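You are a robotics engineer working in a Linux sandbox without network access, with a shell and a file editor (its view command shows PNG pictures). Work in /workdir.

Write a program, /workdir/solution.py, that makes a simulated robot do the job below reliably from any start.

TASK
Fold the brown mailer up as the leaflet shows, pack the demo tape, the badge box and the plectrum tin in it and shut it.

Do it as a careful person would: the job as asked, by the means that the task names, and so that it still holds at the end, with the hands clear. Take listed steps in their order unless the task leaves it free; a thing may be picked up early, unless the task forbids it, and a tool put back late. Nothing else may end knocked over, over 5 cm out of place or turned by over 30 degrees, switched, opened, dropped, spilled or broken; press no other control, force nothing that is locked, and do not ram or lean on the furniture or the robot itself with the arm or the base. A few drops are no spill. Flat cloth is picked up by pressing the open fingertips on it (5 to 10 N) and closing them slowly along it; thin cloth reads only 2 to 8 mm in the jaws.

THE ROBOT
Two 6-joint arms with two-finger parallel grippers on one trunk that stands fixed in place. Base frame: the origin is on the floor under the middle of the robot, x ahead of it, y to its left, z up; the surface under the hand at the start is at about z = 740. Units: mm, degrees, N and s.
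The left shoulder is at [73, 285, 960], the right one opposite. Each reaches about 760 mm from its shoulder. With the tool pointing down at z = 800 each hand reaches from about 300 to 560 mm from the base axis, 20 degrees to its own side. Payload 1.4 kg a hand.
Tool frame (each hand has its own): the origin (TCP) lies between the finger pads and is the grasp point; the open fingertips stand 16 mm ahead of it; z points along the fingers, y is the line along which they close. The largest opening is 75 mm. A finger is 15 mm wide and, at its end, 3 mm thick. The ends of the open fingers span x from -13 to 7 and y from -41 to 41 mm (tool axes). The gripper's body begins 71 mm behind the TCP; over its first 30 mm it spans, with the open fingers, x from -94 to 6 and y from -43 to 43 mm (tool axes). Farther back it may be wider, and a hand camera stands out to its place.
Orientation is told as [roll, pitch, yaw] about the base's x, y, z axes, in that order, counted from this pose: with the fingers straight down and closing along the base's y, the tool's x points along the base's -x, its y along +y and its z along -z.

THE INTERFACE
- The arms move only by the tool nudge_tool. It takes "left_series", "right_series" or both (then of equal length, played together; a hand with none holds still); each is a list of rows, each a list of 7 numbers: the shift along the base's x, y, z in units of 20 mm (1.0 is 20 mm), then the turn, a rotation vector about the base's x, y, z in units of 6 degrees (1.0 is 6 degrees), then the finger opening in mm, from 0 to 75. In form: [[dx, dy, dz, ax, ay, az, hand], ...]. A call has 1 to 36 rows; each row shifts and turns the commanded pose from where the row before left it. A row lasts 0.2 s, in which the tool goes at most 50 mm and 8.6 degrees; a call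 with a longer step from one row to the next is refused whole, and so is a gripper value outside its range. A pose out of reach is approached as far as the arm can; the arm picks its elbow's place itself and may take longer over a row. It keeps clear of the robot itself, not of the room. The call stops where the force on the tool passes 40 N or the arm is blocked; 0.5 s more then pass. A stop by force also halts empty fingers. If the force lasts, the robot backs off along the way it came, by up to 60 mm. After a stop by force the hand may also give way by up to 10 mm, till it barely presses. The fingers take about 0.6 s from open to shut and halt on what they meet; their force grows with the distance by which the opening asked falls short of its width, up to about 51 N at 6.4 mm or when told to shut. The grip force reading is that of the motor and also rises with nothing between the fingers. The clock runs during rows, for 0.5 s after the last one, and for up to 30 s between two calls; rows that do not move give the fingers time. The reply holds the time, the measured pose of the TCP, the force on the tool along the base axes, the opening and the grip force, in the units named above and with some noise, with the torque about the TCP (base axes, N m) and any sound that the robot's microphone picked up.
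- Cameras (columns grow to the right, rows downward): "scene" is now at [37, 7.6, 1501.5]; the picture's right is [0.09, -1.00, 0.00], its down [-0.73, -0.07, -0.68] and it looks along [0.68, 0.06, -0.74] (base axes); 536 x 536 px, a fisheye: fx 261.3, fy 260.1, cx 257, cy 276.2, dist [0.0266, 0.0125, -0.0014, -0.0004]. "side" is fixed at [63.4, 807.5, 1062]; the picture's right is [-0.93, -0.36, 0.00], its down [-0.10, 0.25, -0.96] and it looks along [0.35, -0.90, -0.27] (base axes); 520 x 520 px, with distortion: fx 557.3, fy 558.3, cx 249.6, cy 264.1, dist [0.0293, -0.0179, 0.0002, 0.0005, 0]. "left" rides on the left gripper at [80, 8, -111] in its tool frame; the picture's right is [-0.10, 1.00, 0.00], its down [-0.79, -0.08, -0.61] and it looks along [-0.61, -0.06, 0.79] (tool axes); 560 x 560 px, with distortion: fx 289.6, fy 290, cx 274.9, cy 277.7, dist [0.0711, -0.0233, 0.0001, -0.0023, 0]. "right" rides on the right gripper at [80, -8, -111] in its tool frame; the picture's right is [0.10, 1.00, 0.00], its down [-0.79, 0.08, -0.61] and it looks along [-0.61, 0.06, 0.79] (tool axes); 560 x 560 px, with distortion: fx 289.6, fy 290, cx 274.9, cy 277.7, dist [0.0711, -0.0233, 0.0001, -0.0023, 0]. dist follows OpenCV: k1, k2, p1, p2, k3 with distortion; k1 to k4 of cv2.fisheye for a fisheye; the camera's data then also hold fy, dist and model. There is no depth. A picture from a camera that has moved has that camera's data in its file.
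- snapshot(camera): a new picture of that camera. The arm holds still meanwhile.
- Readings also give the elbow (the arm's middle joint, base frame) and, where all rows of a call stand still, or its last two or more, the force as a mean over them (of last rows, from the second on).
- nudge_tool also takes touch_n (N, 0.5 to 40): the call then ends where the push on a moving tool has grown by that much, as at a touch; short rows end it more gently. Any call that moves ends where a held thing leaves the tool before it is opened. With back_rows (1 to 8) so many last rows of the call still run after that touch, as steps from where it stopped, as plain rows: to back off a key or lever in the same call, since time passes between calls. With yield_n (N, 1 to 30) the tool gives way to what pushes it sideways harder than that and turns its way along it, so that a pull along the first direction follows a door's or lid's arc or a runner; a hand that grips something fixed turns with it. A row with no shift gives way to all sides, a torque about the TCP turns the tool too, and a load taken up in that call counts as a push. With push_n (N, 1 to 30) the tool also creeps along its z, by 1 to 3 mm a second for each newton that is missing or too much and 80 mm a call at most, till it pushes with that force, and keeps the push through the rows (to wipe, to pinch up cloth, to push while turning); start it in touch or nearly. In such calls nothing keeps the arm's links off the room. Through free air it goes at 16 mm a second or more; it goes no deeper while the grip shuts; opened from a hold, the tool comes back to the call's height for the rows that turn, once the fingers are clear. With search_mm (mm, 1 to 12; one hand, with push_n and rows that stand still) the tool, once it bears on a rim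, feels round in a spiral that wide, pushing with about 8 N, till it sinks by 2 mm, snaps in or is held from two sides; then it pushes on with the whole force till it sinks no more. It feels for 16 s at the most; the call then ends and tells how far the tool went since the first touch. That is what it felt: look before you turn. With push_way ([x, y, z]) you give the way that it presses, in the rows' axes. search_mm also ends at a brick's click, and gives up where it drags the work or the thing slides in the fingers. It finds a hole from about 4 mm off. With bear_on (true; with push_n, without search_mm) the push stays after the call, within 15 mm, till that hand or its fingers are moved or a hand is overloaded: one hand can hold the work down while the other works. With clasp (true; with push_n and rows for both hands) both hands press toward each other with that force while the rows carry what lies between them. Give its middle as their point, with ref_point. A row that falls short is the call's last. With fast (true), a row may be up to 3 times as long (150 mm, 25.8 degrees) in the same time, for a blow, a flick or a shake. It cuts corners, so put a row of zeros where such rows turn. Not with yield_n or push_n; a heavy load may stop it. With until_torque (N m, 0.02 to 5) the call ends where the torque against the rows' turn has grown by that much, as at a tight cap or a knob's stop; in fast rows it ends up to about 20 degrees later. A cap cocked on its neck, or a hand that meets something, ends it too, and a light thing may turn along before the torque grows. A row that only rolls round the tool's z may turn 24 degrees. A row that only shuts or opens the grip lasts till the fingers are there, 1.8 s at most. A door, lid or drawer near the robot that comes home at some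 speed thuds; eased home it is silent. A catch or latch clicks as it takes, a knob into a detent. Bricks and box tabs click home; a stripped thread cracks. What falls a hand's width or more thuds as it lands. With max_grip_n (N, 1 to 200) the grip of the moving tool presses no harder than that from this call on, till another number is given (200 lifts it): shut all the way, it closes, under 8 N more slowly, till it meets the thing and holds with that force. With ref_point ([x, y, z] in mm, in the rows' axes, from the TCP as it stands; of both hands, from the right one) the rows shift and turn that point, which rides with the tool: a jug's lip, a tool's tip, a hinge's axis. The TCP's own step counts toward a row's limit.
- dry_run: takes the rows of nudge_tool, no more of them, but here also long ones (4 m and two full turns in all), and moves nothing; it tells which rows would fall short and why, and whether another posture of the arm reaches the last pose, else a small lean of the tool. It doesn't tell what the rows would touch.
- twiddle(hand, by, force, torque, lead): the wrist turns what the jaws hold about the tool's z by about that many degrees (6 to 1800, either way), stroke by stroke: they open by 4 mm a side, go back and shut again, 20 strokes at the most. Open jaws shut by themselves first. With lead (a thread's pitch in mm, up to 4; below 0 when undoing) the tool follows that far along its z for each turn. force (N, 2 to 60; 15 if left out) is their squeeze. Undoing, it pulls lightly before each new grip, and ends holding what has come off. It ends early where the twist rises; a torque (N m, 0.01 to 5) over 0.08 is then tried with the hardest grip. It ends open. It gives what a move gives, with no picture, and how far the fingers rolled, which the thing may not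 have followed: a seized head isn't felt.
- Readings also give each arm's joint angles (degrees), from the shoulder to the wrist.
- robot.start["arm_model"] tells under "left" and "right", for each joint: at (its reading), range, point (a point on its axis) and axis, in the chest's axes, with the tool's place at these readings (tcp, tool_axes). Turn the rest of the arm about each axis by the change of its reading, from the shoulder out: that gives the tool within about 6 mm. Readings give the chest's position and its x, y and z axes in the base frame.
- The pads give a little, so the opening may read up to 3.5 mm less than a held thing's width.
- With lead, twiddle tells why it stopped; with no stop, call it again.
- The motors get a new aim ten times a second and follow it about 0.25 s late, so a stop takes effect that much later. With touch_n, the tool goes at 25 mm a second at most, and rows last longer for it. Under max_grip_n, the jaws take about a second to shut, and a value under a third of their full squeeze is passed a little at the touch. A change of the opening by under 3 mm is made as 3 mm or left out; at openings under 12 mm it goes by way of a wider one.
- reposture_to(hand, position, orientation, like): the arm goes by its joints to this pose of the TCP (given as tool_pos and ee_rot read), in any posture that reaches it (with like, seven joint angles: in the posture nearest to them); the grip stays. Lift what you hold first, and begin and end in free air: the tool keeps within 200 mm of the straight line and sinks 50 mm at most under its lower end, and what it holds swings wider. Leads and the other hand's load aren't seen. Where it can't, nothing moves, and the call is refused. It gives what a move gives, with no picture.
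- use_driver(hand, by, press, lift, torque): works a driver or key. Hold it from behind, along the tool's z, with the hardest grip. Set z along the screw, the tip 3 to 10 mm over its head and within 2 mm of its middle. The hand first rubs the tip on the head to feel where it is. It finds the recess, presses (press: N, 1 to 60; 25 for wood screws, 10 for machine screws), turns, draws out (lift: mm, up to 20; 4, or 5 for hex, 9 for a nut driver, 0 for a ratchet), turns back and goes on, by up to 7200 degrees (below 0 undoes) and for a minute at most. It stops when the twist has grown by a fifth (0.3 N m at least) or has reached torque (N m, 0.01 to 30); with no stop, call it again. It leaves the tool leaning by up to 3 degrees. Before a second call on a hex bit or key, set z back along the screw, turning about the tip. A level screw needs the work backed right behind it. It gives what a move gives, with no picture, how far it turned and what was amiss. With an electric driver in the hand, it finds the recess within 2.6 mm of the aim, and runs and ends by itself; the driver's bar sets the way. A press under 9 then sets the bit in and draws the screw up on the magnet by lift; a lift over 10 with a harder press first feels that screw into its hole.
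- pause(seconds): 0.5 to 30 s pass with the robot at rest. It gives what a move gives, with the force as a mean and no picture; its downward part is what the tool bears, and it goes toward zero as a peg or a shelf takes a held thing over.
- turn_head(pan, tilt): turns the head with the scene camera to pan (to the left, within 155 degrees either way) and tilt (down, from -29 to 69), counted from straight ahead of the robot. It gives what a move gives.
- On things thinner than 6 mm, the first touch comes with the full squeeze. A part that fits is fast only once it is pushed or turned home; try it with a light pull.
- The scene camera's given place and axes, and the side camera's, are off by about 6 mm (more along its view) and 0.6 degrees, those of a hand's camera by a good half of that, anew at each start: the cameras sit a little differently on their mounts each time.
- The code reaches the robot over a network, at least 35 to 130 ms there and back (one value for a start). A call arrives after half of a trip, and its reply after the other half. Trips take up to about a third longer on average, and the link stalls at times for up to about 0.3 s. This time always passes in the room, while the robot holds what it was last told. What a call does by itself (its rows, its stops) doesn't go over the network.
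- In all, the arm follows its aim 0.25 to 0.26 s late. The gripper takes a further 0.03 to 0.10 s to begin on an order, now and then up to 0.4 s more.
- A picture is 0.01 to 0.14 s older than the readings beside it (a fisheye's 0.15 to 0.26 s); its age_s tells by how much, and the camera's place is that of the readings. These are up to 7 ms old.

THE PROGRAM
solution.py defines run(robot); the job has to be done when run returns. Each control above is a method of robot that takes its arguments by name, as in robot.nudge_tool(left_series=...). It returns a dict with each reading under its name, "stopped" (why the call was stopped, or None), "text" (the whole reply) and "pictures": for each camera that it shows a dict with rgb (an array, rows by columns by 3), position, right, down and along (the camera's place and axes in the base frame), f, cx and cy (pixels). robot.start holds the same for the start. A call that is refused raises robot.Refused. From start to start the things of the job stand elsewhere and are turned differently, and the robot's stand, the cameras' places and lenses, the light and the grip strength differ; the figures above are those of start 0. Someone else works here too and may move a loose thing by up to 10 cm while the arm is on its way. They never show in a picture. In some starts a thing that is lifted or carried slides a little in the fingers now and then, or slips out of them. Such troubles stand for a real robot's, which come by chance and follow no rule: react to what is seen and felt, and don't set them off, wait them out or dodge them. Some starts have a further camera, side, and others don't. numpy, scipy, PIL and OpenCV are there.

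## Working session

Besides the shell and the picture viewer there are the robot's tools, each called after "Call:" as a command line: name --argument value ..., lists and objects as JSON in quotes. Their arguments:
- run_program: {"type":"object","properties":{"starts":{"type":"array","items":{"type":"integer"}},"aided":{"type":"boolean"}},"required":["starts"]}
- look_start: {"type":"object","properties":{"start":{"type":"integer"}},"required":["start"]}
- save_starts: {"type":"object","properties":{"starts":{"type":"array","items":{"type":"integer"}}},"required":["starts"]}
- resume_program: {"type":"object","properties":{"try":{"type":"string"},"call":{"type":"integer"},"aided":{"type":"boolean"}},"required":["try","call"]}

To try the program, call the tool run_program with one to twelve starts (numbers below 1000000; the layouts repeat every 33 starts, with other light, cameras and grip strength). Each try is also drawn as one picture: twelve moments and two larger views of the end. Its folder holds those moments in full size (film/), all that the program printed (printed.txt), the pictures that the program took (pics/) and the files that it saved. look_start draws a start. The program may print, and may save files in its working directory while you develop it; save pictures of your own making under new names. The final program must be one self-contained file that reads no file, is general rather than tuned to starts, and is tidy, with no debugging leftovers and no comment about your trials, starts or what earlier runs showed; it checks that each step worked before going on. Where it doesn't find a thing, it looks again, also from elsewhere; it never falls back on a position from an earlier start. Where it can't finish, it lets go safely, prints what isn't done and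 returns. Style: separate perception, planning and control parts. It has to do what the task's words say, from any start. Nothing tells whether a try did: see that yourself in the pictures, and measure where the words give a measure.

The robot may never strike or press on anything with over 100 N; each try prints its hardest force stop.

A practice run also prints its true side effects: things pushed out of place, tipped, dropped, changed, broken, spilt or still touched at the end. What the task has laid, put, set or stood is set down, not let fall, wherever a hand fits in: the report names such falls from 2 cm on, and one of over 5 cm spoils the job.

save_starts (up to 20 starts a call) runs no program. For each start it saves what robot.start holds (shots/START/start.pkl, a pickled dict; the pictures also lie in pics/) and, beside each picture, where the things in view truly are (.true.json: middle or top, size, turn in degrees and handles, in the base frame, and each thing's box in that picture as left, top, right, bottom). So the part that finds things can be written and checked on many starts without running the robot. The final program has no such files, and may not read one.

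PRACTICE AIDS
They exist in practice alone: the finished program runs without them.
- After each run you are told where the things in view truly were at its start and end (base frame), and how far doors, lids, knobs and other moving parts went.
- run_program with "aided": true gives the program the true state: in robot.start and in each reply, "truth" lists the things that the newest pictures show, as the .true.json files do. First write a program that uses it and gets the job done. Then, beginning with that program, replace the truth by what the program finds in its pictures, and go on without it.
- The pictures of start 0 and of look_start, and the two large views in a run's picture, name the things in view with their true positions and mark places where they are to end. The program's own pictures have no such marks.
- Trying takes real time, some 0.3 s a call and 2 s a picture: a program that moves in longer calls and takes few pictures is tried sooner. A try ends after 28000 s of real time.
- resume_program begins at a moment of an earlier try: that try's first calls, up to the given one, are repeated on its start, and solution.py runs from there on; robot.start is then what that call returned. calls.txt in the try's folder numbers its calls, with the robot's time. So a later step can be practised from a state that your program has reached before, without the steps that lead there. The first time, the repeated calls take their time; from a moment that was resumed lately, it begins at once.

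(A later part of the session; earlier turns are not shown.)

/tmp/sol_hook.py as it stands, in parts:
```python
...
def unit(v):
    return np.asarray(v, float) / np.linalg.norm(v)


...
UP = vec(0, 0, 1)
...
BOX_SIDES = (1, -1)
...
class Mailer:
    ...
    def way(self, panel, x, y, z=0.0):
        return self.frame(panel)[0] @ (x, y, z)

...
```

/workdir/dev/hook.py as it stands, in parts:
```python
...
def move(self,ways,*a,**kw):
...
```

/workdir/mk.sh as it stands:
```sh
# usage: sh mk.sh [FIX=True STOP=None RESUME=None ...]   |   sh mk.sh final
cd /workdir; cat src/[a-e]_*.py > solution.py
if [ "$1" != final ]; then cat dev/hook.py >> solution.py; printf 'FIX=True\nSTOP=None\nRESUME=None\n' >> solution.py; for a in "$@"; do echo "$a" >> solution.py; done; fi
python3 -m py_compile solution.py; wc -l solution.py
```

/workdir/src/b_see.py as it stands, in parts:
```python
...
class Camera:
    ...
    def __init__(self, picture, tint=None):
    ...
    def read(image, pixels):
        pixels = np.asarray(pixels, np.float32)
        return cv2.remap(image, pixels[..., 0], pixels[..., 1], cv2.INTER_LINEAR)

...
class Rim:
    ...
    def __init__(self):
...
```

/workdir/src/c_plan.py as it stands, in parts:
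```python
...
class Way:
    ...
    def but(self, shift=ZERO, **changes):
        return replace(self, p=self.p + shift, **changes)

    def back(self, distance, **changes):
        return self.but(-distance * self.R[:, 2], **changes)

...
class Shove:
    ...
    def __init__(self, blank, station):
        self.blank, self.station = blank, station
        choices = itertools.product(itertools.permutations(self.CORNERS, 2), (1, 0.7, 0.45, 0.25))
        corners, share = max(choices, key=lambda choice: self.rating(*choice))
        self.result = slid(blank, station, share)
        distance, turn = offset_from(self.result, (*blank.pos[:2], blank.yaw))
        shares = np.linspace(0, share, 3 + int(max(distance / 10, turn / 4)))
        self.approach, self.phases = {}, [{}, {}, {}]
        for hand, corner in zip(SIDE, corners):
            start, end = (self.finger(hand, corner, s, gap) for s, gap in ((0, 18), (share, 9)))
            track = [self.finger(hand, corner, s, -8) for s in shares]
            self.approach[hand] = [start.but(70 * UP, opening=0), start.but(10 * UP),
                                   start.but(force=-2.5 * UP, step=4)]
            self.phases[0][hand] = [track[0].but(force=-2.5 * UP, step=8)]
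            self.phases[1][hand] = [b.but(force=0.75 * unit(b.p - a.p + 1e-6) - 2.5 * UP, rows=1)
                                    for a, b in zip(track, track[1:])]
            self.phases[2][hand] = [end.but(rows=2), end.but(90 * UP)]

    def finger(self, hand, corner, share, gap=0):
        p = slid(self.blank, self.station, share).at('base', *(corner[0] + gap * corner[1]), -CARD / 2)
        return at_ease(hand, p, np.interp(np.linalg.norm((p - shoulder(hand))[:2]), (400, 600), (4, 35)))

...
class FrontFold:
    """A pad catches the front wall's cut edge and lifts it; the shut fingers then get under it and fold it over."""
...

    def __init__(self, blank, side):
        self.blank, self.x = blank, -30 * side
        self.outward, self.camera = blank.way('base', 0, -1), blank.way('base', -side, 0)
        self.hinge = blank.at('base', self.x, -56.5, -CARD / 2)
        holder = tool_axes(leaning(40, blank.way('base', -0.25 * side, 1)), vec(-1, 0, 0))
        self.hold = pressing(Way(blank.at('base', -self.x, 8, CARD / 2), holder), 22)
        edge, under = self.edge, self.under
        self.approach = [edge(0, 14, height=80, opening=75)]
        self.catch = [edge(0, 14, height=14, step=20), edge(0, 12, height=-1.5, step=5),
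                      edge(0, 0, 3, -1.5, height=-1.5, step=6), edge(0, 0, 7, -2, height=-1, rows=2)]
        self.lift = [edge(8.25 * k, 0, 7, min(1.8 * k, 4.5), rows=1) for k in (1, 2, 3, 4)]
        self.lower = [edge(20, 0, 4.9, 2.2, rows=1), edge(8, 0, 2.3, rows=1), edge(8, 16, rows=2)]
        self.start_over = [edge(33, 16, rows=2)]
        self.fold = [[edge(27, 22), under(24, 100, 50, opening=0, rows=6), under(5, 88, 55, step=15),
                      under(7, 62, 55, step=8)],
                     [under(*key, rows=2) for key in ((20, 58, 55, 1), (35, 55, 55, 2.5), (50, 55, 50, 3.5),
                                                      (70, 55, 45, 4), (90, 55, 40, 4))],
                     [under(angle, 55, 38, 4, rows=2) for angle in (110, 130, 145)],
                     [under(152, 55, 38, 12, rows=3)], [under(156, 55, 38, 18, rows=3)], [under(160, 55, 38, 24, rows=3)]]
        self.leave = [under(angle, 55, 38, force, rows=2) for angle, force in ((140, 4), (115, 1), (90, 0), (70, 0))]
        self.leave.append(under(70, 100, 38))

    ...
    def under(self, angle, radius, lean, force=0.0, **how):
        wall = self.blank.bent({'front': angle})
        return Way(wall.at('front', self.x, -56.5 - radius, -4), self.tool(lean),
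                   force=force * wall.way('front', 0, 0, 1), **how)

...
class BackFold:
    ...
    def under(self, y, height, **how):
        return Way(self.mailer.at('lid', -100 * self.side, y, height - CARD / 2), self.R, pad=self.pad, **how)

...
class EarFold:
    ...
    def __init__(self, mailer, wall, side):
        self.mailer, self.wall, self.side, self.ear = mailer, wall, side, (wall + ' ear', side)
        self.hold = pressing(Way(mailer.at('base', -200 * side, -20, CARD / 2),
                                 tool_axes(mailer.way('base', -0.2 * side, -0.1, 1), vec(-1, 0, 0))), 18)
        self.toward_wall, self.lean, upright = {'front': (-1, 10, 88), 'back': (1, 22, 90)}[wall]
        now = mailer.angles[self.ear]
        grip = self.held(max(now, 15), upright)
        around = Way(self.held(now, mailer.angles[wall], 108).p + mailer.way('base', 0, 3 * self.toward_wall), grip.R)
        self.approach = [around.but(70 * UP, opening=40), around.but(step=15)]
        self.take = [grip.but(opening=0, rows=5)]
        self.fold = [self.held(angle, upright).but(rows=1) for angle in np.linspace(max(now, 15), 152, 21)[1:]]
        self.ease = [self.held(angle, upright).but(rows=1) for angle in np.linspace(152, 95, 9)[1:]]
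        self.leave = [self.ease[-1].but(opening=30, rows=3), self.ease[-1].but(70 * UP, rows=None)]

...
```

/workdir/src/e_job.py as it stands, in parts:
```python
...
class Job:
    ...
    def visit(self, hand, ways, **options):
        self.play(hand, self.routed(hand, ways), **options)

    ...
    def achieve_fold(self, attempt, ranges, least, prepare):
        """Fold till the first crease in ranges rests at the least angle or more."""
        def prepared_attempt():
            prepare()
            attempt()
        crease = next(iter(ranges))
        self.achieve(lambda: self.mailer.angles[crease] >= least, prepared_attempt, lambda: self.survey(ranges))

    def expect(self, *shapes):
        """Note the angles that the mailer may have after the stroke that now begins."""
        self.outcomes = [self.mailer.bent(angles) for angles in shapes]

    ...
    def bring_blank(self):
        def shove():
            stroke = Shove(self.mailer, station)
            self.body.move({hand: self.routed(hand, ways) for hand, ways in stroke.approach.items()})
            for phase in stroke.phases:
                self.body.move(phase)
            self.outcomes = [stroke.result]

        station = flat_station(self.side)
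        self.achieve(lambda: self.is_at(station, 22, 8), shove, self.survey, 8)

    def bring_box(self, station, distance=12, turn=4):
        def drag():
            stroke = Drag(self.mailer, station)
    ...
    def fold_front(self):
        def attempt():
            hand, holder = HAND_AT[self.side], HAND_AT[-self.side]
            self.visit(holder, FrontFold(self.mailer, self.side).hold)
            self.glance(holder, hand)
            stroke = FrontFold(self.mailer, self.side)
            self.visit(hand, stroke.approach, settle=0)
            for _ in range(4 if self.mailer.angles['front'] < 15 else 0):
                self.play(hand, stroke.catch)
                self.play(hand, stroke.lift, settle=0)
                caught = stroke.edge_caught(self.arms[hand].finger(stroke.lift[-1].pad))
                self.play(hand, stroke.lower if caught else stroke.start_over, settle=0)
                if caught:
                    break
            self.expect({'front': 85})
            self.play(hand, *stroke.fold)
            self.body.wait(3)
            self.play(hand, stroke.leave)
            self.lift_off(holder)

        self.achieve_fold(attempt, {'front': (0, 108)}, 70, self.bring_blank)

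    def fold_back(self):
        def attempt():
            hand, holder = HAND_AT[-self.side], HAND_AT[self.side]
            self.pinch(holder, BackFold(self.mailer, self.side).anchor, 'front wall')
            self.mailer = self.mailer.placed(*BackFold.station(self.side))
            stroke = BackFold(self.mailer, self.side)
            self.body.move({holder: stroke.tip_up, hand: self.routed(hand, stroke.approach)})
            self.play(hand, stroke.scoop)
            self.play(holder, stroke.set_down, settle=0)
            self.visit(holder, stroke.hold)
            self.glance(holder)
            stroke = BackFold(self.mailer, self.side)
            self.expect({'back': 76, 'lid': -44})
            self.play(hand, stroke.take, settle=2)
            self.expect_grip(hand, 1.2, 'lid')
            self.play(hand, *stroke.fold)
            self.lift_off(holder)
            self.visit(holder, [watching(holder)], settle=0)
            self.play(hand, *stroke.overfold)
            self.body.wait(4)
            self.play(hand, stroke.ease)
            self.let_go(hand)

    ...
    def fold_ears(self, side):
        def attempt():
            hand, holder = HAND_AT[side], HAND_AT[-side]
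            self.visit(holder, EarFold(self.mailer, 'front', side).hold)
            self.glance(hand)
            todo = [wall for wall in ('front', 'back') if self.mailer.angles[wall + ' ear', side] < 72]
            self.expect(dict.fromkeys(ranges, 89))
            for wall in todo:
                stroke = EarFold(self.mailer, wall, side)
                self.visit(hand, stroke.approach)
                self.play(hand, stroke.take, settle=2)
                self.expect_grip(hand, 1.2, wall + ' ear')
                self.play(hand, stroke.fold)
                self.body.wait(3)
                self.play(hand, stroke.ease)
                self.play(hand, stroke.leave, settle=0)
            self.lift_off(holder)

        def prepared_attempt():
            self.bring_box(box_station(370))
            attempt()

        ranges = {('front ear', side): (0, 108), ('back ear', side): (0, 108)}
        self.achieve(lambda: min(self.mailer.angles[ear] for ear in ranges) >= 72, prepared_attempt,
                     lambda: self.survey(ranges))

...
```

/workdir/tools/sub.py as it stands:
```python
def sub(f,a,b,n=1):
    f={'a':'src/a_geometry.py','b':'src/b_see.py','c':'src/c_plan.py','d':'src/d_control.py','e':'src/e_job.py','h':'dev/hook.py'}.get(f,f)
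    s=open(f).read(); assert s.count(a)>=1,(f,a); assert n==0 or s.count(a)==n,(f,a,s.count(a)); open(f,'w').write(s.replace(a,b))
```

```bash
cd /workdir; python3 - <<'E'
exec(open('tools/sub.py').read())
sub('c',"""                     [under(152, 55, 38, 12, rows=3)], [under(156, 55, 38, 18, rows=3)], [under(160, 55, 38, 24, rows=3)]]
""","""                     [under(152, 55, 38, 12, rows=3), under(157, 55, 38, force, rows=3)]]
""")
sub('c',"""    def __init__(self, blank, side):
        self.blank, self.x = blank, -30 * side""","""    def __init__(self, blank, side, force=19):
        self.blank, self.x = blank, -30 * side""")
sub('c',"""        self.leave = [under(angle, 55, 38, force, rows=2) for angle, force in ((140, 4), (115, 1), (90, 0), (70, 0))]""",
"""        self.leave = [under(angle, 55, 38, push, rows=2) for angle, push in ((140, 4), (115, 1), (90, 0), (70, 0))]""")
sub('c',"""        self.approach, self.phases = {}, [{}, {}, {}]
""","""        self.approach, self.close_in, self.slide, self.goal, self.leave = {}, {}, {}, {}, {}
""")
sub('c',"""            self.phases[0][hand] = [track[0].but(force=-2.5 * UP, step=8)]
            self.phases[1][hand] = [b.but(force=0.75 * unit(b.p - a.p + 1e-6) - 2.5 * UP, rows=1)
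                                    for a, b in zip(track, track[1:])]
            self.phases[2][hand] = [end.but(rows=2), end.but(90 * UP)]
""","""            self.close_in[hand] = [track[0].but(force=-2.5 * UP, step=8)]
            self.slide[hand] = [b.but(force=0.75 * unit(b.p - a.p + 1e-6) - 2.5 * UP, rows=1)
                                for a, b in zip(track, track[1:])]
            self.goal[hand] = self.finger(hand, corner, share, 3).p
            self.leave[hand] = [end.but(rows=3), end.but(90 * UP)]

    def catch_up(self, fingers):
        \"\"\"Further ways for the fingers, now at these places, that the table's friction has held back.\"\"\"
        lags = {hand: (self.goal[hand] - finger) * (1, 1, 0) for hand, finger in fingers.items()}
        return {hand: [self.slide[hand][-1].but(lag, rows=5)] for hand, lag in lags.items() if np.linalg.norm(lag) > 14}
""")
sub('e',"""            for phase in stroke.phases:
                self.body.move(phase)
            self.outcomes = [stroke.result]
""","""            self.outcomes = [stroke.result]
            self.body.move(stroke.close_in)
            self.body.move(stroke.slide)
            if ways := stroke.catch_up({hand: arm.finger() for hand, arm in self.arms.items()}):
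                self.body.move(ways)
            self.body.move(stroke.leave)
""")
sub('e',"""            stroke = FrontFold(self.mailer, self.side)
            self.visit(hand, stroke.approach, settle=0)
            for _ in range(4 if""","""            stroke = FrontFold(self.mailer, self.side, next(forces))
            self.visit(hand, stroke.approach, settle=0)
            for _ in range(6 if""")
sub('e',"""            self.expect({'front': 85})
""","""            self.expect({'front': 89, **dict.fromkeys(ears, -25)})
""")
sub('e',"""        self.achieve_fold(attempt, {'front': (0, 108)}, 70, self.bring_blank)
""","""        forces, ears = iter((19, 21, 24)), {('front ear', s): (-48, 12) for s in BOX_SIDES}
        self.achieve_fold(attempt, {'front': (0, 108), **ears}, 86, self.bring_blank)
""")
sub('e',"""        ranges = {('front ear', side): (0, 108), ('back ear', side): (0, 108)}""","""        ranges = {('front ear', side): (-36, 108), ('back ear', side): (-12, 108)}""")
sub('e',"""self.expect({'back': 76, 'lid': -44})""","""self.expect({'back': 76, 'lid': -44, **{('back ear', s): -8 for s in BOX_SIDES}})""")
sub('c',"mailer.angles[wall], 108).p + mailer.way('base', 0, 3 * self.toward_wall), grip.R)","mailer.angles[wall], 108).p, grip.R)")
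sub('h',"k=re.findall(r'(?:stroke|plan|hold)\\.(?!hand)(\\w+)',src)","k=re.findall(r'(?:stroke|plan|hold)\\.(?!hand)(\\w+)',src)")
E
cat src/b_see.py | sed -n 1,330p
```

```text
# ======================================================================================
# Perception: cameras, the mailer's outline, the things to pack, the arms' errors
# ======================================================================================


class Camera:
    """One picture with the pose and the lens of the camera that took it.

    Colours are told as warmth (blue to brown) and greenness (red to green), both counted from the tint of the
    pale table. Where the tint isn't given, the picture's own pale parts tell it.
    """

    def __init__(self, picture, tint=None):
        self.pos = vec(*picture['position'])
        u, _, v = np.linalg.svd(np.column_stack([picture['right'], picture['down'], picture['along']]))
        self.R = u @ v
        self.focal = vec(picture['f'], picture.get('fy', picture['f']))
        self.centre = vec(picture['cx'], picture['cy'])
        self.lens = np.r_[picture.get('dist', ()), np.zeros(5)][:5]
        self.fisheye = picture.get('model') == 'fisheye'
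        self.rgb = cv2.GaussianBlur(np.asarray(picture['rgb'], np.float32), (0, 0), 0.7)
        self.size = vec(*self.rgb.shape[1::-1])
        red, green, blue = cv2.split(self.rgb + 8)
        self.bright = self.rgb.mean(2)
        self.lit = self.bright > 0.45 * np.percentile(self.bright, 80)
        warmth = (red - blue) / (red + blue)
        greenness = 0.42 * warmth + (green - red) / (green + red)
        if tint is None:
            tint = np.percentile(warmth[self.lit], 20), np.median(greenness[self.lit])
        self.tint, self.warmth, self.greenness = tint, warmth - float(tint[0]), greenness - float(tint[1])
        self.clear = np.ones_like(self.bright)

    def posed(self, pos, R):
        other = copy.copy(self)
        other.pos, other.R = pos, R
        return other

    def nudged(self, change):
        """The camera shifted by change[:3] and turned by change[3:]."""
        return self.posed(self.pos + change[:3], rotation(change[3:]) @ self.R)

    def project(self, points):
        x, y, z = np.moveaxis((points - self.pos) @ self.R, -1, 0)
        k = self.lens
        if self.fisheye:
            r = np.hypot(x, y) + 1e-9
            t = np.arctan2(r, z)
            scale = t * np.polyval([k[3], k[2], k[1], k[0], 1], t * t) / r
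            u, v = x * scale, y * scale
        else:
            depth = np.maximum(z, np.hypot(x, y) / 1.55 + 1e-9)
            x, y = x / depth, y / depth
            r2 = x * x + y * y
            scale = 1 + r2 * (k[0] + r2 * (k[1] + r2 * k[4]))
            u = x * scale + 2 * k[2] * x * y + k[3] * (r2 + 2 * x * x)
            v = y * scale + 2 * k[3] * x * y + k[2] * (r2 + 2 * y * y)
        return np.stack([u, v], -1) * self.focal + self.centre

    def shows(self, pixels, border=2):
        return ((pixels > border) & (pixels < self.size - 1 - border)).all(-1)

    def ray(self, pixel):
        """Line of sight through a pixel, found by refining the lens-free guess."""
        slope = (pixel - self.centre) / self.focal
        for _ in range(12):
            slope = slope + (pixel - self.project(self.pos + self.R @ (*slope, 1))) / self.focal
        return self.R @ (*slope, 1)

    def on_level(self, pixel, height):
        ray = self.ray(pixel)
        return self.pos + ray * (height - self.pos[2]) / ray[2]

    def hide(self, balls):
        """Mark the parts of the picture that these balls cover."""
        for *centre, radius in balls:
            sight = centre - self.pos
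            distance = np.linalg.norm(sight)
            if distance > radius + 25 and sight @ self.R[:, 2] > 0.55 * distance:
                side = unit(np.cross(sight, (0.3, 0.5, 0.8)))
                angles = np.linspace(0, 2 * np.pi, 12)
                ring = np.outer(np.cos(angles), side) + np.outer(np.sin(angles), np.cross(side, sight / distance))
                cv2.fillConvexPoly(self.clear, self.project(centre + 1.15 * radius * ring).astype(np.int32), 0)

    @staticmethod
    def read(image, pixels):
        pixels = np.asarray(pixels, np.float32)
        return cv2.remap(image, pixels[..., 0], pixels[..., 1], cv2.INTER_LINEAR)

    def card_evidence(self):
        """Per pixel: 1 where it has the colour of card, -1 where it is pale, 0 where it is dark or gaudy."""
        evidence = np.clip((self.warmth - 0.1) / 0.04, -1, 1)
        evidence[(evidence < 0) & ~self.lit] = 0
        evidence[(abs(self.greenness) > 0.06) | (self.warmth < -0.15)] = 0
        return evidence * self.clear


def least_squares(residuals, start, spread, scale, rounds=3):
    """Robust Gauss-Newton fit, drawn to zero with the given spread. Returns the fit and its information."""
    x = np.array(start, float)
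    for _ in range(rounds):
        r = residuals(x)
        J = np.column_stack([(residuals(x + step) - r) / 0.01 for step in 0.01 * np.eye(len(x))])
        weights = 1 / (1 + (r / scale) ** 2)
        information = J.T @ (J * weights[:, None])
        x -= np.linalg.solve(information + np.diag(spread ** -2.0), J.T @ (weights * r) + x / spread ** 2)
    return x, information


class Rim:
    """Points along the edges of all panels, and a raster of each panel, in the blank's own frame."""
    SPACING, RASTER = 5.0, 320

    def __init__(self):
        points, tangents, owners, self.rasters = [], [], [], {}
        for index, (name, panel) in enumerate(PANELS.items()):
            outline = np.array(panel[3], float)
            if cv2.contourArea(outline.astype(np.float32), True) < 0:
                outline = outline[::-1]
            for a, b in zip(outline, np.roll(outline, -1, 0)):
                length = np.linalg.norm(b - a)
                for along in np.arange(4, length - 3, self.SPACING):
                    points.append((*(a + (b - a) * along / length), 0))
                    tangents.append((*(b - a) / length, 0))
                    owners.append(index)
            raster = np.zeros((2 * self.RASTER, 2 * self.RASTER), np.uint8)
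            cv2.fillPoly(raster, [np.round(outline + self.RASTER).astype(np.int32)], 1)
            self.rasters[name] = cv2.dilate(raster, np.ones((3, 3), np.uint8)) > 0
        self.points, self.tangents, self.owners = map(np.array, (points, tangents, owners))

    @staticmethod
    def carried(mailer, owners, local, shifted=True):
        R, p = map(np.array, zip(*(mailer.frame(name) for name in PANELS)))
        return np.einsum('nij,nj->ni', R[owners], local) + shifted * p[owners]

    def covers(self, mailer, eye, points):
        """Whether the line of sight through each point meets the mailer anywhere."""
        hit = np.zeros(len(points), bool)
        for name, raster in self.rasters.items():
            R, p = mailer.frame(name)
            origin, rays = (eye - p) @ R, (points - eye) @ R
            for face in (-CARD / 2, CARD / 2):
                reach = (face - origin[2]) / (rays[:, 2] + 1e-9)
                cells = np.clip(origin[:2] + rays[:, :2] * reach[:, None] + self.RASTER + 0.5, 0, 2 * self.RASTER - 1)
                hit |= raster[cells[:, 1].astype(int), cells[:, 0].astype(int)] & (reach > 0)
        return hit

    def outline(self, mailer, camera):
        """The rim points on the mailer's silhouette: their panels, places in them and outward ways in the picture."""
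        points = self.carried(mailer, self.owners, self.points)
        tangents = self.carried(mailer, self.owners, self.tangents, False)
        outward = self.carried(mailer, self.owners, np.cross(self.tangents, UP), False)
        normals = self.carried(mailer, self.owners, np.tile(UP, (len(points), 1)), False)
        sight = points - camera.pos
        across = np.cross(tangents, sight / np.linalg.norm(sight, axis=1, keepdims=True))
        width = np.linalg.norm(across, axis=1, keepdims=True)
        across *= np.sign((across * outward).sum(1, keepdims=True)) / (width + 1e-9)
        face = np.sign((across * normals).sum(1, keepdims=True)) * CARD / 2
        points = points + face * normals
        pixels = camera.project(points)
        keep = (width[:, 0] > 0.35) & camera.shows(pixels, 4) & (camera.read(camera.clear, pixels[None])[0] > 0.5)
        for gap in (2.5, 7):
            keep[keep] = ~self.covers(mailer, camera.pos, (points + gap * across)[keep])
        ways = (camera.project(points + tangents) - pixels)[:, ::-1] * (1, -1)
        ways *= np.sign((ways * (camera.project(points + across) - pixels)).sum(1, keepdims=True))
        ways /= np.linalg.norm(ways, axis=1, keepdims=True) + 1e-9
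        return self.owners[keep], (self.points + face * UP)[keep], ways[keep]


RIM = Rim()
GOOD_FIT, FAIR_FIT = 0.62, 0.4


def strongest_step(steps, pixels, ways, offsets):
    """Where each row of step strengths peaks, as pixels, with the peak's height. Near peaks are favoured."""
    rows = np.arange(len(steps))
    best = np.clip((steps * (1 - 0.4 * (offsets / offsets[-1]) ** 2)).argmax(1), 1, len(offsets) - 2)
    before, peak, after = steps[rows, best - 1], steps[rows, best], steps[rows, best + 1]
    fine = np.clip((before - after) / (2 * (before - 2 * peak + after) - 1e-9), -1, 1)
    return pixels + ways * (offsets[best] + fine * (offsets[1] - offsets[0]))[:, None], peak


def card_edges(camera, pixels, ways, reach):
    """Search outward through each pixel for the step from card to a pale ground."""
    offsets = np.arange(-reach, reach + 0.1, 0.5)
    line = pixels[:, None] + ways[:, None] * offsets[:, None]
    inside, outside = line - 1.2 * ways[:, None], line + 1.2 * ways[:, None]
    steps = camera.read(camera.warmth, inside) - camera.read(camera.warmth, outside)
    beyond = line + 3.5 * ways[:, None]
    pale = camera.read(camera.bright, beyond) > 0.8 * camera.read(camera.bright, line - 3.5 * ways[:, None])
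    found, strength = strongest_step(steps * pale * camera.shows(beyond), pixels, ways, offsets)
    return found, strength > 0.06


@dataclass
class Fit:
    """Result of fitting the mailer's outline to pictures."""
    mailer: Mailer
    cameras: list
    information: np.ndarray
    matched: int
    expected: int

    @property
    def share(self):
        return self.matched / max(self.expected, 1)


def fit_outline(mailer, cameras, camera_spreads, place_spread=(0, 0), angle_spreads=None, reaches=(16, 9, 5, 3, 2)):
    """Adjust the mailer's place, some of its creases and the cameras' poses till its outline fits the pictures.

    Each spread tells how far the given value may be off: (mm, degrees) for a pose, degrees for a crease.
    The reaches are the search ranges of the rounds, in pixels.
    """
    creases = angle_spreads or {}
    spread = np.concatenate([np.repeat(s, 3) for s in camera_spreads]
                            + [np.repeat(place_spread, (2, 1)), list(creases.values())]) + 1e-4
    count = 6 * len(cameras)

    def model(x):
        moved = mailer.placed(*(mailer.pos[:2] + x[count:count + 2]), mailer.yaw + x[count + 2])
        moved = moved.bent({name: mailer.angles[name] + change for name, change in zip(creases, x[count + 3:])})
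        return moved, [camera.nudged(x[6 * k:6 * k + 6]) for k, camera in enumerate(cameras)]

    def residuals(x):
        moved, eyes = model(x)
        return np.concatenate([((eye.project(RIM.carried(moved, owners, local)) - found) * ways).sum(1)
                               for eye, (owners, local, ways, found) in zip(eyes, matches)])

    x = np.zeros(len(spread))
    for reach in reaches:
        moved, eyes = model(x)
        matches, expected = [], 0
        for eye in eyes:
            owners, local, ways = RIM.outline(moved, eye)
            found, good = np.zeros((0, 2)), np.zeros(0, bool)
            if len(owners):
                found, good = card_edges(eye, eye.project(RIM.carried(moved, owners, local)), ways, reach)
            matches.append((owners[good], local[good], ways[good], found[good]))
            expected += len(good)
        x, information = least_squares(residuals, x, spread, max(reach / 5, 0.5), 2)
    return Fit(*model(x), information, int((abs(residuals(x)) < 1.2).sum()), expected)


def find_mailer(camera, mailer, turns, within):
    """Search the table for the mailer as it is folded: turned by one of the turns and within so many mm.

    Returns it with the share of it that was seen as card.
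    """
    step, half = 5, 90
    x, y = np.meshgrid(np.arange(40, 860, step), np.arange(-720, 720, step), indexing='ij')
    grid = np.stack([x, y, np.full(x.shape, TABLE)], -1)
    pixels = camera.project(grid)
    evidence = np.pad(camera.read(camera.card_evidence(), pixels) * camera.shows(pixels), half)
    allowed = (np.linalg.norm(grid - mailer.pos, axis=-1) < within) & (x > 160) & (x < 660)
    best = (-np.inf,)
    for turn in turns:
        turned = mailer.placed(*mailer.pos[:2], mailer.yaw + turn)
        shape = np.zeros((2 * half + 1, 2 * half + 1), np.float32)
        for name in PANELS:
            sight = turned.corners(name) - camera.pos
            shadow = camera.pos + sight * (TABLE - camera.pos[2]) / sight[:, 2:] - mailer.pos
            cv2.fillPoly(shape, [np.round((shadow[:, 1::-1] / step + half) * 16).astype(np.int32)], 1, shift=4)
        scores = np.where(allowed, cv2.matchTemplate(evidence, shape, cv2.TM_CCORR) / shape.sum(), -1)
        cell = np.unravel_index(scores.argmax(), scores.shape)
        best = max(best, (scores[cell], *grid[cell][:2], wrap(turned.yaw)))
    return mailer.placed(*best[1:]), best[0]


def locate_camera(camera, blank):
    """Fit of a camera's true pose to the flat blank, whose place is known."""
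    seen, _ = find_mailer(camera, blank, range(-12, 13, 3), 130)
    T = rot_z(blank.yaw - seen.yaw)
    start = camera.posed(blank.pos + T @ (camera.pos - seen.pos), T @ camera.R)
    return fit_outline(blank, [start], [(15, 3)], reaches=(24, 16, 9, 5, 3, 2))


class Silhouettes:
    """Rates guesses of the mailer by how much card, and how little else, they cover in some pictures."""

    def __init__(self, cameras, centre):
        self.cameras = cameras
        self.evidence = []
        for camera in cameras:
            evidence = camera.card_evidence()[::2, ::2]
            pixel_area = (2 * np.linalg.norm(camera.pos - centre) / camera.focal[0]) ** 2
            self.evidence.append(np.where(evidence > 0, evidence, 2 * evidence) * pixel_area)

    def score(self, mailer):
        """The area in square mm."""
        corners = [mailer.corners(name) for name in PANELS]
        cuts = np.cumsum([len(c) for c in corners])[:-1]
        total = 0.0
        for camera, evidence in zip(self.cameras, self.evidence):
            mask = np.zeros(evidence.shape, np.uint8)
            for outline in np.split(np.round(camera.project(np.vstack(corners)) * 8).astype(np.int32), cuts):
                cv2.fillPoly(mask, [outline], 1, shift=4)
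            total += evidence[mask > 0].sum()
        return total

    def best_angles(self, mailer, ranges):
        """Search each crease through its range. Where the pictures can't tell, the angle stays."""
        for crease, (low, high) in [*ranges.items()] * min(len(ranges), 2):
            now = mailer.angles[crease]
            best = max([now, *np.arange(low, high + 1, 6)],
                       key=lambda angle: self.score(mailer.bent({crease: angle})) - 6 * abs(angle - now))
            mailer = mailer.bent({crease: best})
        return mailer


def read_mailer(guesses, cameras, ranges, slack=(12, 4)):
    """The mailer as the pictures show it. The first camera is the head's.

    The creases named in ranges are searched; where no guess fits, the table around it is searched too.
    """
    silhouettes = Silhouettes(cameras, guesses[0].pos)
    spreads = [(1.0, 0.12)] * len(cameras)

    def refined(guess):
        loose = {**{crease: 2 for crease in ('front', 'back', 'lid')}, **dict.fromkeys(ranges, 8)}
        loose = {crease: spread for crease, spread in loose.items() if crease in ranges or guess.angles[crease]}
        fit = fit_outline(guess, cameras, spreads, slack, loose)
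        searched = silhouettes.best_angles(fit.mailer, ranges)
        if any(abs(searched.angles[crease] - fit.mailer.angles[crease]) > 5 for crease in ranges):
            fit = fit_outline(searched, cameras, spreads, slack, loose)
        return fit

    fits = []
    for guess in guesses:
```

```bash
cd /workdir; sed -n 330,495p src/b_see.py; sh mk.sh; python3 tools/fake.py 99 0 4 1 9 2>&1 | tail -5
```

```text
    for guess in guesses:
        fits.append(refined(guess))
        if fits[-1].share < GOOD_FIT:
            fits.append(refined(find_mailer(cameras[0], guess, range(-28, 29, 4), 140)[0]))
        if fits[-1].share >= GOOD_FIT:
            break
    return max(fits, key=lambda fit: silhouettes.score(fit.mailer))


def coloured_part(name, pixel):
    """Corners, as shares of a thing's size, of the part of it that its colour gives away.

    The corners are blunted as pixels of that many mm blur them.
    """
    low, high, blunt = {TAPE: ((-0.455, -0.38, 0.07), (0.125, -0.38, 0.97), 2.6 * pixel * vec(1, 0, 1)),
                        BADGE: ((-0.49, -0.49, 0.1), (0.49, 0.49, 0.97), 0.8 * pixel * vec(1, 1, 0)),
                        TIN: ((-0.49, -0.49, 0.15), (0.49, 0.49, 0.92), (4 + 0.5 * pixel) * vec(1, 1, 0))}[name]
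    signs = np.array([(x, y, z) for x in (1, -1) for y in (1, -1) for z in (1, -1)])
    corners = np.where(signs > 0, high, low)
    return np.vstack([corners - signs * cut for cut in np.diag(blunt / SIZES[name]) if cut.any()])


def colour_blobs(camera, name):
    """Convex outlines of the patches that have a thing's colour, each drawn at half of its contrast."""
    strength = {BADGE: camera.warmth / -0.16, TIN: camera.greenness / -0.07,
                TAPE: cv2.GaussianBlur(camera.greenness, (0, 0), 0.9) / 0.028}[name] * (camera.bright > 12)
    mask = cv2.morphologyEx((strength > 1).astype(np.uint8), cv2.MORPH_OPEN, np.ones((3, 3), np.uint8))
    count, labels, boxes, _ = cv2.connectedComponentsWithStats(cv2.dilate(mask, np.ones((5, 5), np.uint8)))
    for index in range(1, count):
        left, top, width, height, area = boxes[index]
        if area > 90:
            window = np.s_[top:top + height, left:left + width]
            patch = strength[window] * (labels[window] == index)
            fine = cv2.resize(patch.astype(np.float32), None, fx=3, fy=3, interpolation=cv2.INTER_LINEAR)
            inside = (fine > np.median(patch[patch > 1]) / 2).astype(np.uint8)
            points = cv2.findNonZero(cv2.morphologyEx(inside, cv2.MORPH_OPEN, np.ones((7, 7), np.uint8)))
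            if points is not None:
                yield (cv2.convexHull(points)[:, 0] - 1) / 3 + (left, top)


def find_item(camera, name, near=None, floor=TABLE):
    """A thing as it stands in a picture, or None. With near, only within 150 mm of that place."""
    angles = np.linspace(0, 2 * np.pi, 36, endpoint=False)
    ways = np.array([np.cos(angles), np.sin(angles)])
    best, least = None, 0.7
    for blob in colour_blobs(camera, name):
        middle = camera.on_level(blob.mean(0), floor + SIZES[name][2] / 2)
        ahead = (middle - camera.pos) @ camera.R[:, 2] > 0
        if not (ahead and camera.shows(blob).all() and 100 < middle[0] < 760 and abs(middle[1]) < 680):
            continue
        if near is not None and np.linalg.norm((middle - near)[:2]) > 150:
            continue
        extent = (blob @ ways).max(0)
        scale = np.linalg.norm(middle - camera.pos) / camera.focal[0]
        part = coloured_part(name, scale)
        for yaw in range(0, 360 if name == TAPE else 180, 30):
            def guess(x):
                return Item(name, vec(middle[0] + x[0], middle[1] + x[1], floor), yaw + x[2])

            def misfit(x):
                return ((camera.project(guess(x).at(part)) @ ways).max(0) - extent) * scale + x[3]

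            x = np.zeros(4)
            for robustness in (8, 1.5):
                x, _ = least_squares(misfit, x, vec(60, 60, 40, 0.3), robustness)
            item, error = guess(x), (abs(misfit(x)).mean() + abs(x[3]) / 3) / (2 + scale)
            if error < least and (name != TAPE or (camera.pos - item.foot) @ rot_z(item.yaw)[:, 1] < 0):
                best, least = item, error
    return best


def seen_in_box(camera, name, box):
    """Whether a picture from above the box shows a good patch of a thing's colour inside it."""
    for blob in colour_blobs(camera, name):
        middle = camera.on_level(blob.mean(0), TABLE + 0.7 * SIZES[name][2])
        pixel = np.linalg.norm(middle - camera.pos) / camera.focal[0]
        area = cv2.contourArea(blob.astype(np.float32)) * pixel ** 2
        if area > 250 and (abs(box.local(middle)[:2]) < (84, 60)).all():
            return True
    return False


class ArmErrors:
    """How an arm and its camera truly stand, given its readings.

    Each term has a typical value and a spread: the joints' zeros, their sag per N m, the play of their gears,
    the shift and the tilt of the arm's foot, and the shift and the turn of the camera on its mount.
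    """
    TERMS = {'zero': (np.zeros(6), vec(0.4, 0.6, 0.5, 2.0, 1.5, 2.2)),
             'sag': (vec(0, 0.05, 0.07, 0.47, 0.42, 0), vec(0.001, 0.02, 0.04, 0.15, 0.17, 0.001)),
             'play': (vec(0.15, 0.05, 0.02, 0.04, 0.05, 0.04), np.full(6, 0.015)),
             'shift': (vec(6, -1, -3), vec(7, 3, 3.5)),
             'tilt': (vec(0, -0.95, 0), vec(0.25, 0.3, 0.001)),
             'camera shift': (ZERO, np.full(3, 2.7)),
             'camera turn': (ZERO, np.full(3, 0.2))}
    TYPICAL, SPREAD = (np.concatenate(column) for column in zip(*TERMS.values()))

    def __init__(self, hand, change=0.0):
        self.hand = hand
        cuts = np.cumsum([len(typical) for typical, _ in self.TERMS.values()])[:-1]
        self.terms = dict(zip(self.TERMS, np.split(self.TYPICAL + change, cuts)))
        self.tilt = rotation(self.terms['tilt'])

    def _offsets(self, q, flanks):
        return self.terms['zero'] + self.terms['sag'] * weight_torques(self.hand, q) - self.terms['play'] * flanks

    def true_pose(self, q, flanks):
        """Pose of the TCP at these readings; flanks tells which way each joint last moved."""
        p, R = forward(self.hand, q + self._offsets(q, flanks))
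        foot = shoulder(self.hand)
        return foot + self.terms['shift'] + self.tilt @ (p - foot), self.tilt @ R

    def readings_for(self, p, R, flanks):
        """Joint readings at which the TCP truly has this pose."""
        foot = shoulder(self.hand)
        q = inverse(self.hand, foot + (p - foot - self.terms['shift']) @ self.tilt, self.tilt.T @ R, stretch=True)
        return q - self._offsets(q - self.terms['zero'], flanks)

    def camera_pose(self, shot):
        p, R = self.true_pose(shot.q, shot.flanks)
        return p + R @ (shot.mount + self.terms['camera shift']), R @ rotation(self.terms['camera turn']) @ shot.axes


@dataclass
class Shot:
    """A hand camera's picture with the arm's readings and the camera's given place on the tool."""
    hand: str
    camera: Camera
    q: np.ndarray
    flanks: np.ndarray
    mount: np.ndarray
    axes: np.ndarray


def calibrate(blank, shots):
    """Both arms' errors and the blank's exact place, from pictures of the flat blank.

    Also returns how many pictures of the poorer hand agree with the result.
    """
    sightings = []
    for shot in shots:
        fit = locate_camera(shot.camera, blank)
        if fit.matched > 50 and fit.share > 0.6:
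            doubt = 9 * np.linalg.inv(fit.information[:6, :6] + 1e-6 * np.eye(6)) + np.diag([0.09] * 3 + [0.0025] * 3)
            sightings.append((shot, fit.cameras[0], np.linalg.cholesky(np.linalg.inv(doubt)).T))

    def unpack(x):
        return {hand: ArmErrors(hand, change) for hand, change in zip(SIDE, np.split(x[3:], 2))}

    def residuals(x):
        errors, T, rows = unpack(x), rot_z(x[2]), [np.zeros(0)]
        for shot, seen, weight in sightings:
            p, R = errors[shot.hand].camera_pose(shot)
            seen_at = blank.pos + (*x[:2], 0) + T @ (seen.pos - blank.pos)
            rows.append(weight @ np.r_[p - seen_at, rotvec_of(R @ (T @ seen.R).T)])
        return np.concatenate(rows)

    spread = np.r_[12, 12, 1.5, ArmErrors.SPREAD, ArmErrors.SPREAD]
    x, _ = least_squares(residuals, np.zeros(len(spread)), spread, 60, 2)
    x, _ = least_squares(residuals, x, spread, 2, 3)
    agree = abs(residuals(x)).reshape(-1, 6).max(1) < 3.5
    count = min(sum(good and shot.hand == hand for good, (shot, _, _) in zip(agree, sightings)) for hand in SIDE)
    return unpack(x), blank.placed(*(blank.pos[:2] + x[:2]), blank.yaw + x[2]), count
2285 solution.py
start 0 713
start 4 733
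start 1 727
start 9 733
```

```bash
cd /workdir; ls; wc -l src/*.py; cat mk.sh; cat lg.sh; ls runs | tail -20
```

```text
__pycache__
dev
last.sh
lg.sh
log.txt
mk.sh
pics
runs
shots
show.sh
solution.py
src
start0
tmp
tools
   298 src/a_geometry.py
   492 src/b_see.py
   697 src/c_plan.py
   186 src/d_control.py
   493 src/e_job.py
  2166 total
# usage: sh mk.sh [FIX=True STOP=None RESUME=None ...]   |   sh mk.sh final
cd /workdir; cat src/[a-e]_*.py > solution.py
if [ "$1" != final ]; then cat dev/hook.py >> solution.py; printf 'FIX=True\nSTOP=None\nRESUME=None\n' >> solution.py; for a in "$@"; do echo "$a" >> solution.py; done; fi
python3 -m py_compile solution.py; wc -l solution.py
# usage: sh lg.sh run start 'from pattern' [lines]
sed -n "/$3/,\$p" /workdir/runs/$1_start$2/log.txt | sed -E 's/ (fear|bear)[+-]\+[0-9]+//g; s/-0([,)])/0\1/g; s/; the commanded pose.*//' | cut -c1-170 | head -${4:-40}
069_start13
069_start21
069_start31
069_start4
069_start9
070_start0
070_start13
070_start31
070_start4
071_start13
072_start13
073_start0
073_start1
073_start2
073_start3
073_start31
073_start4
074_start0
075_start1
076_start0
```

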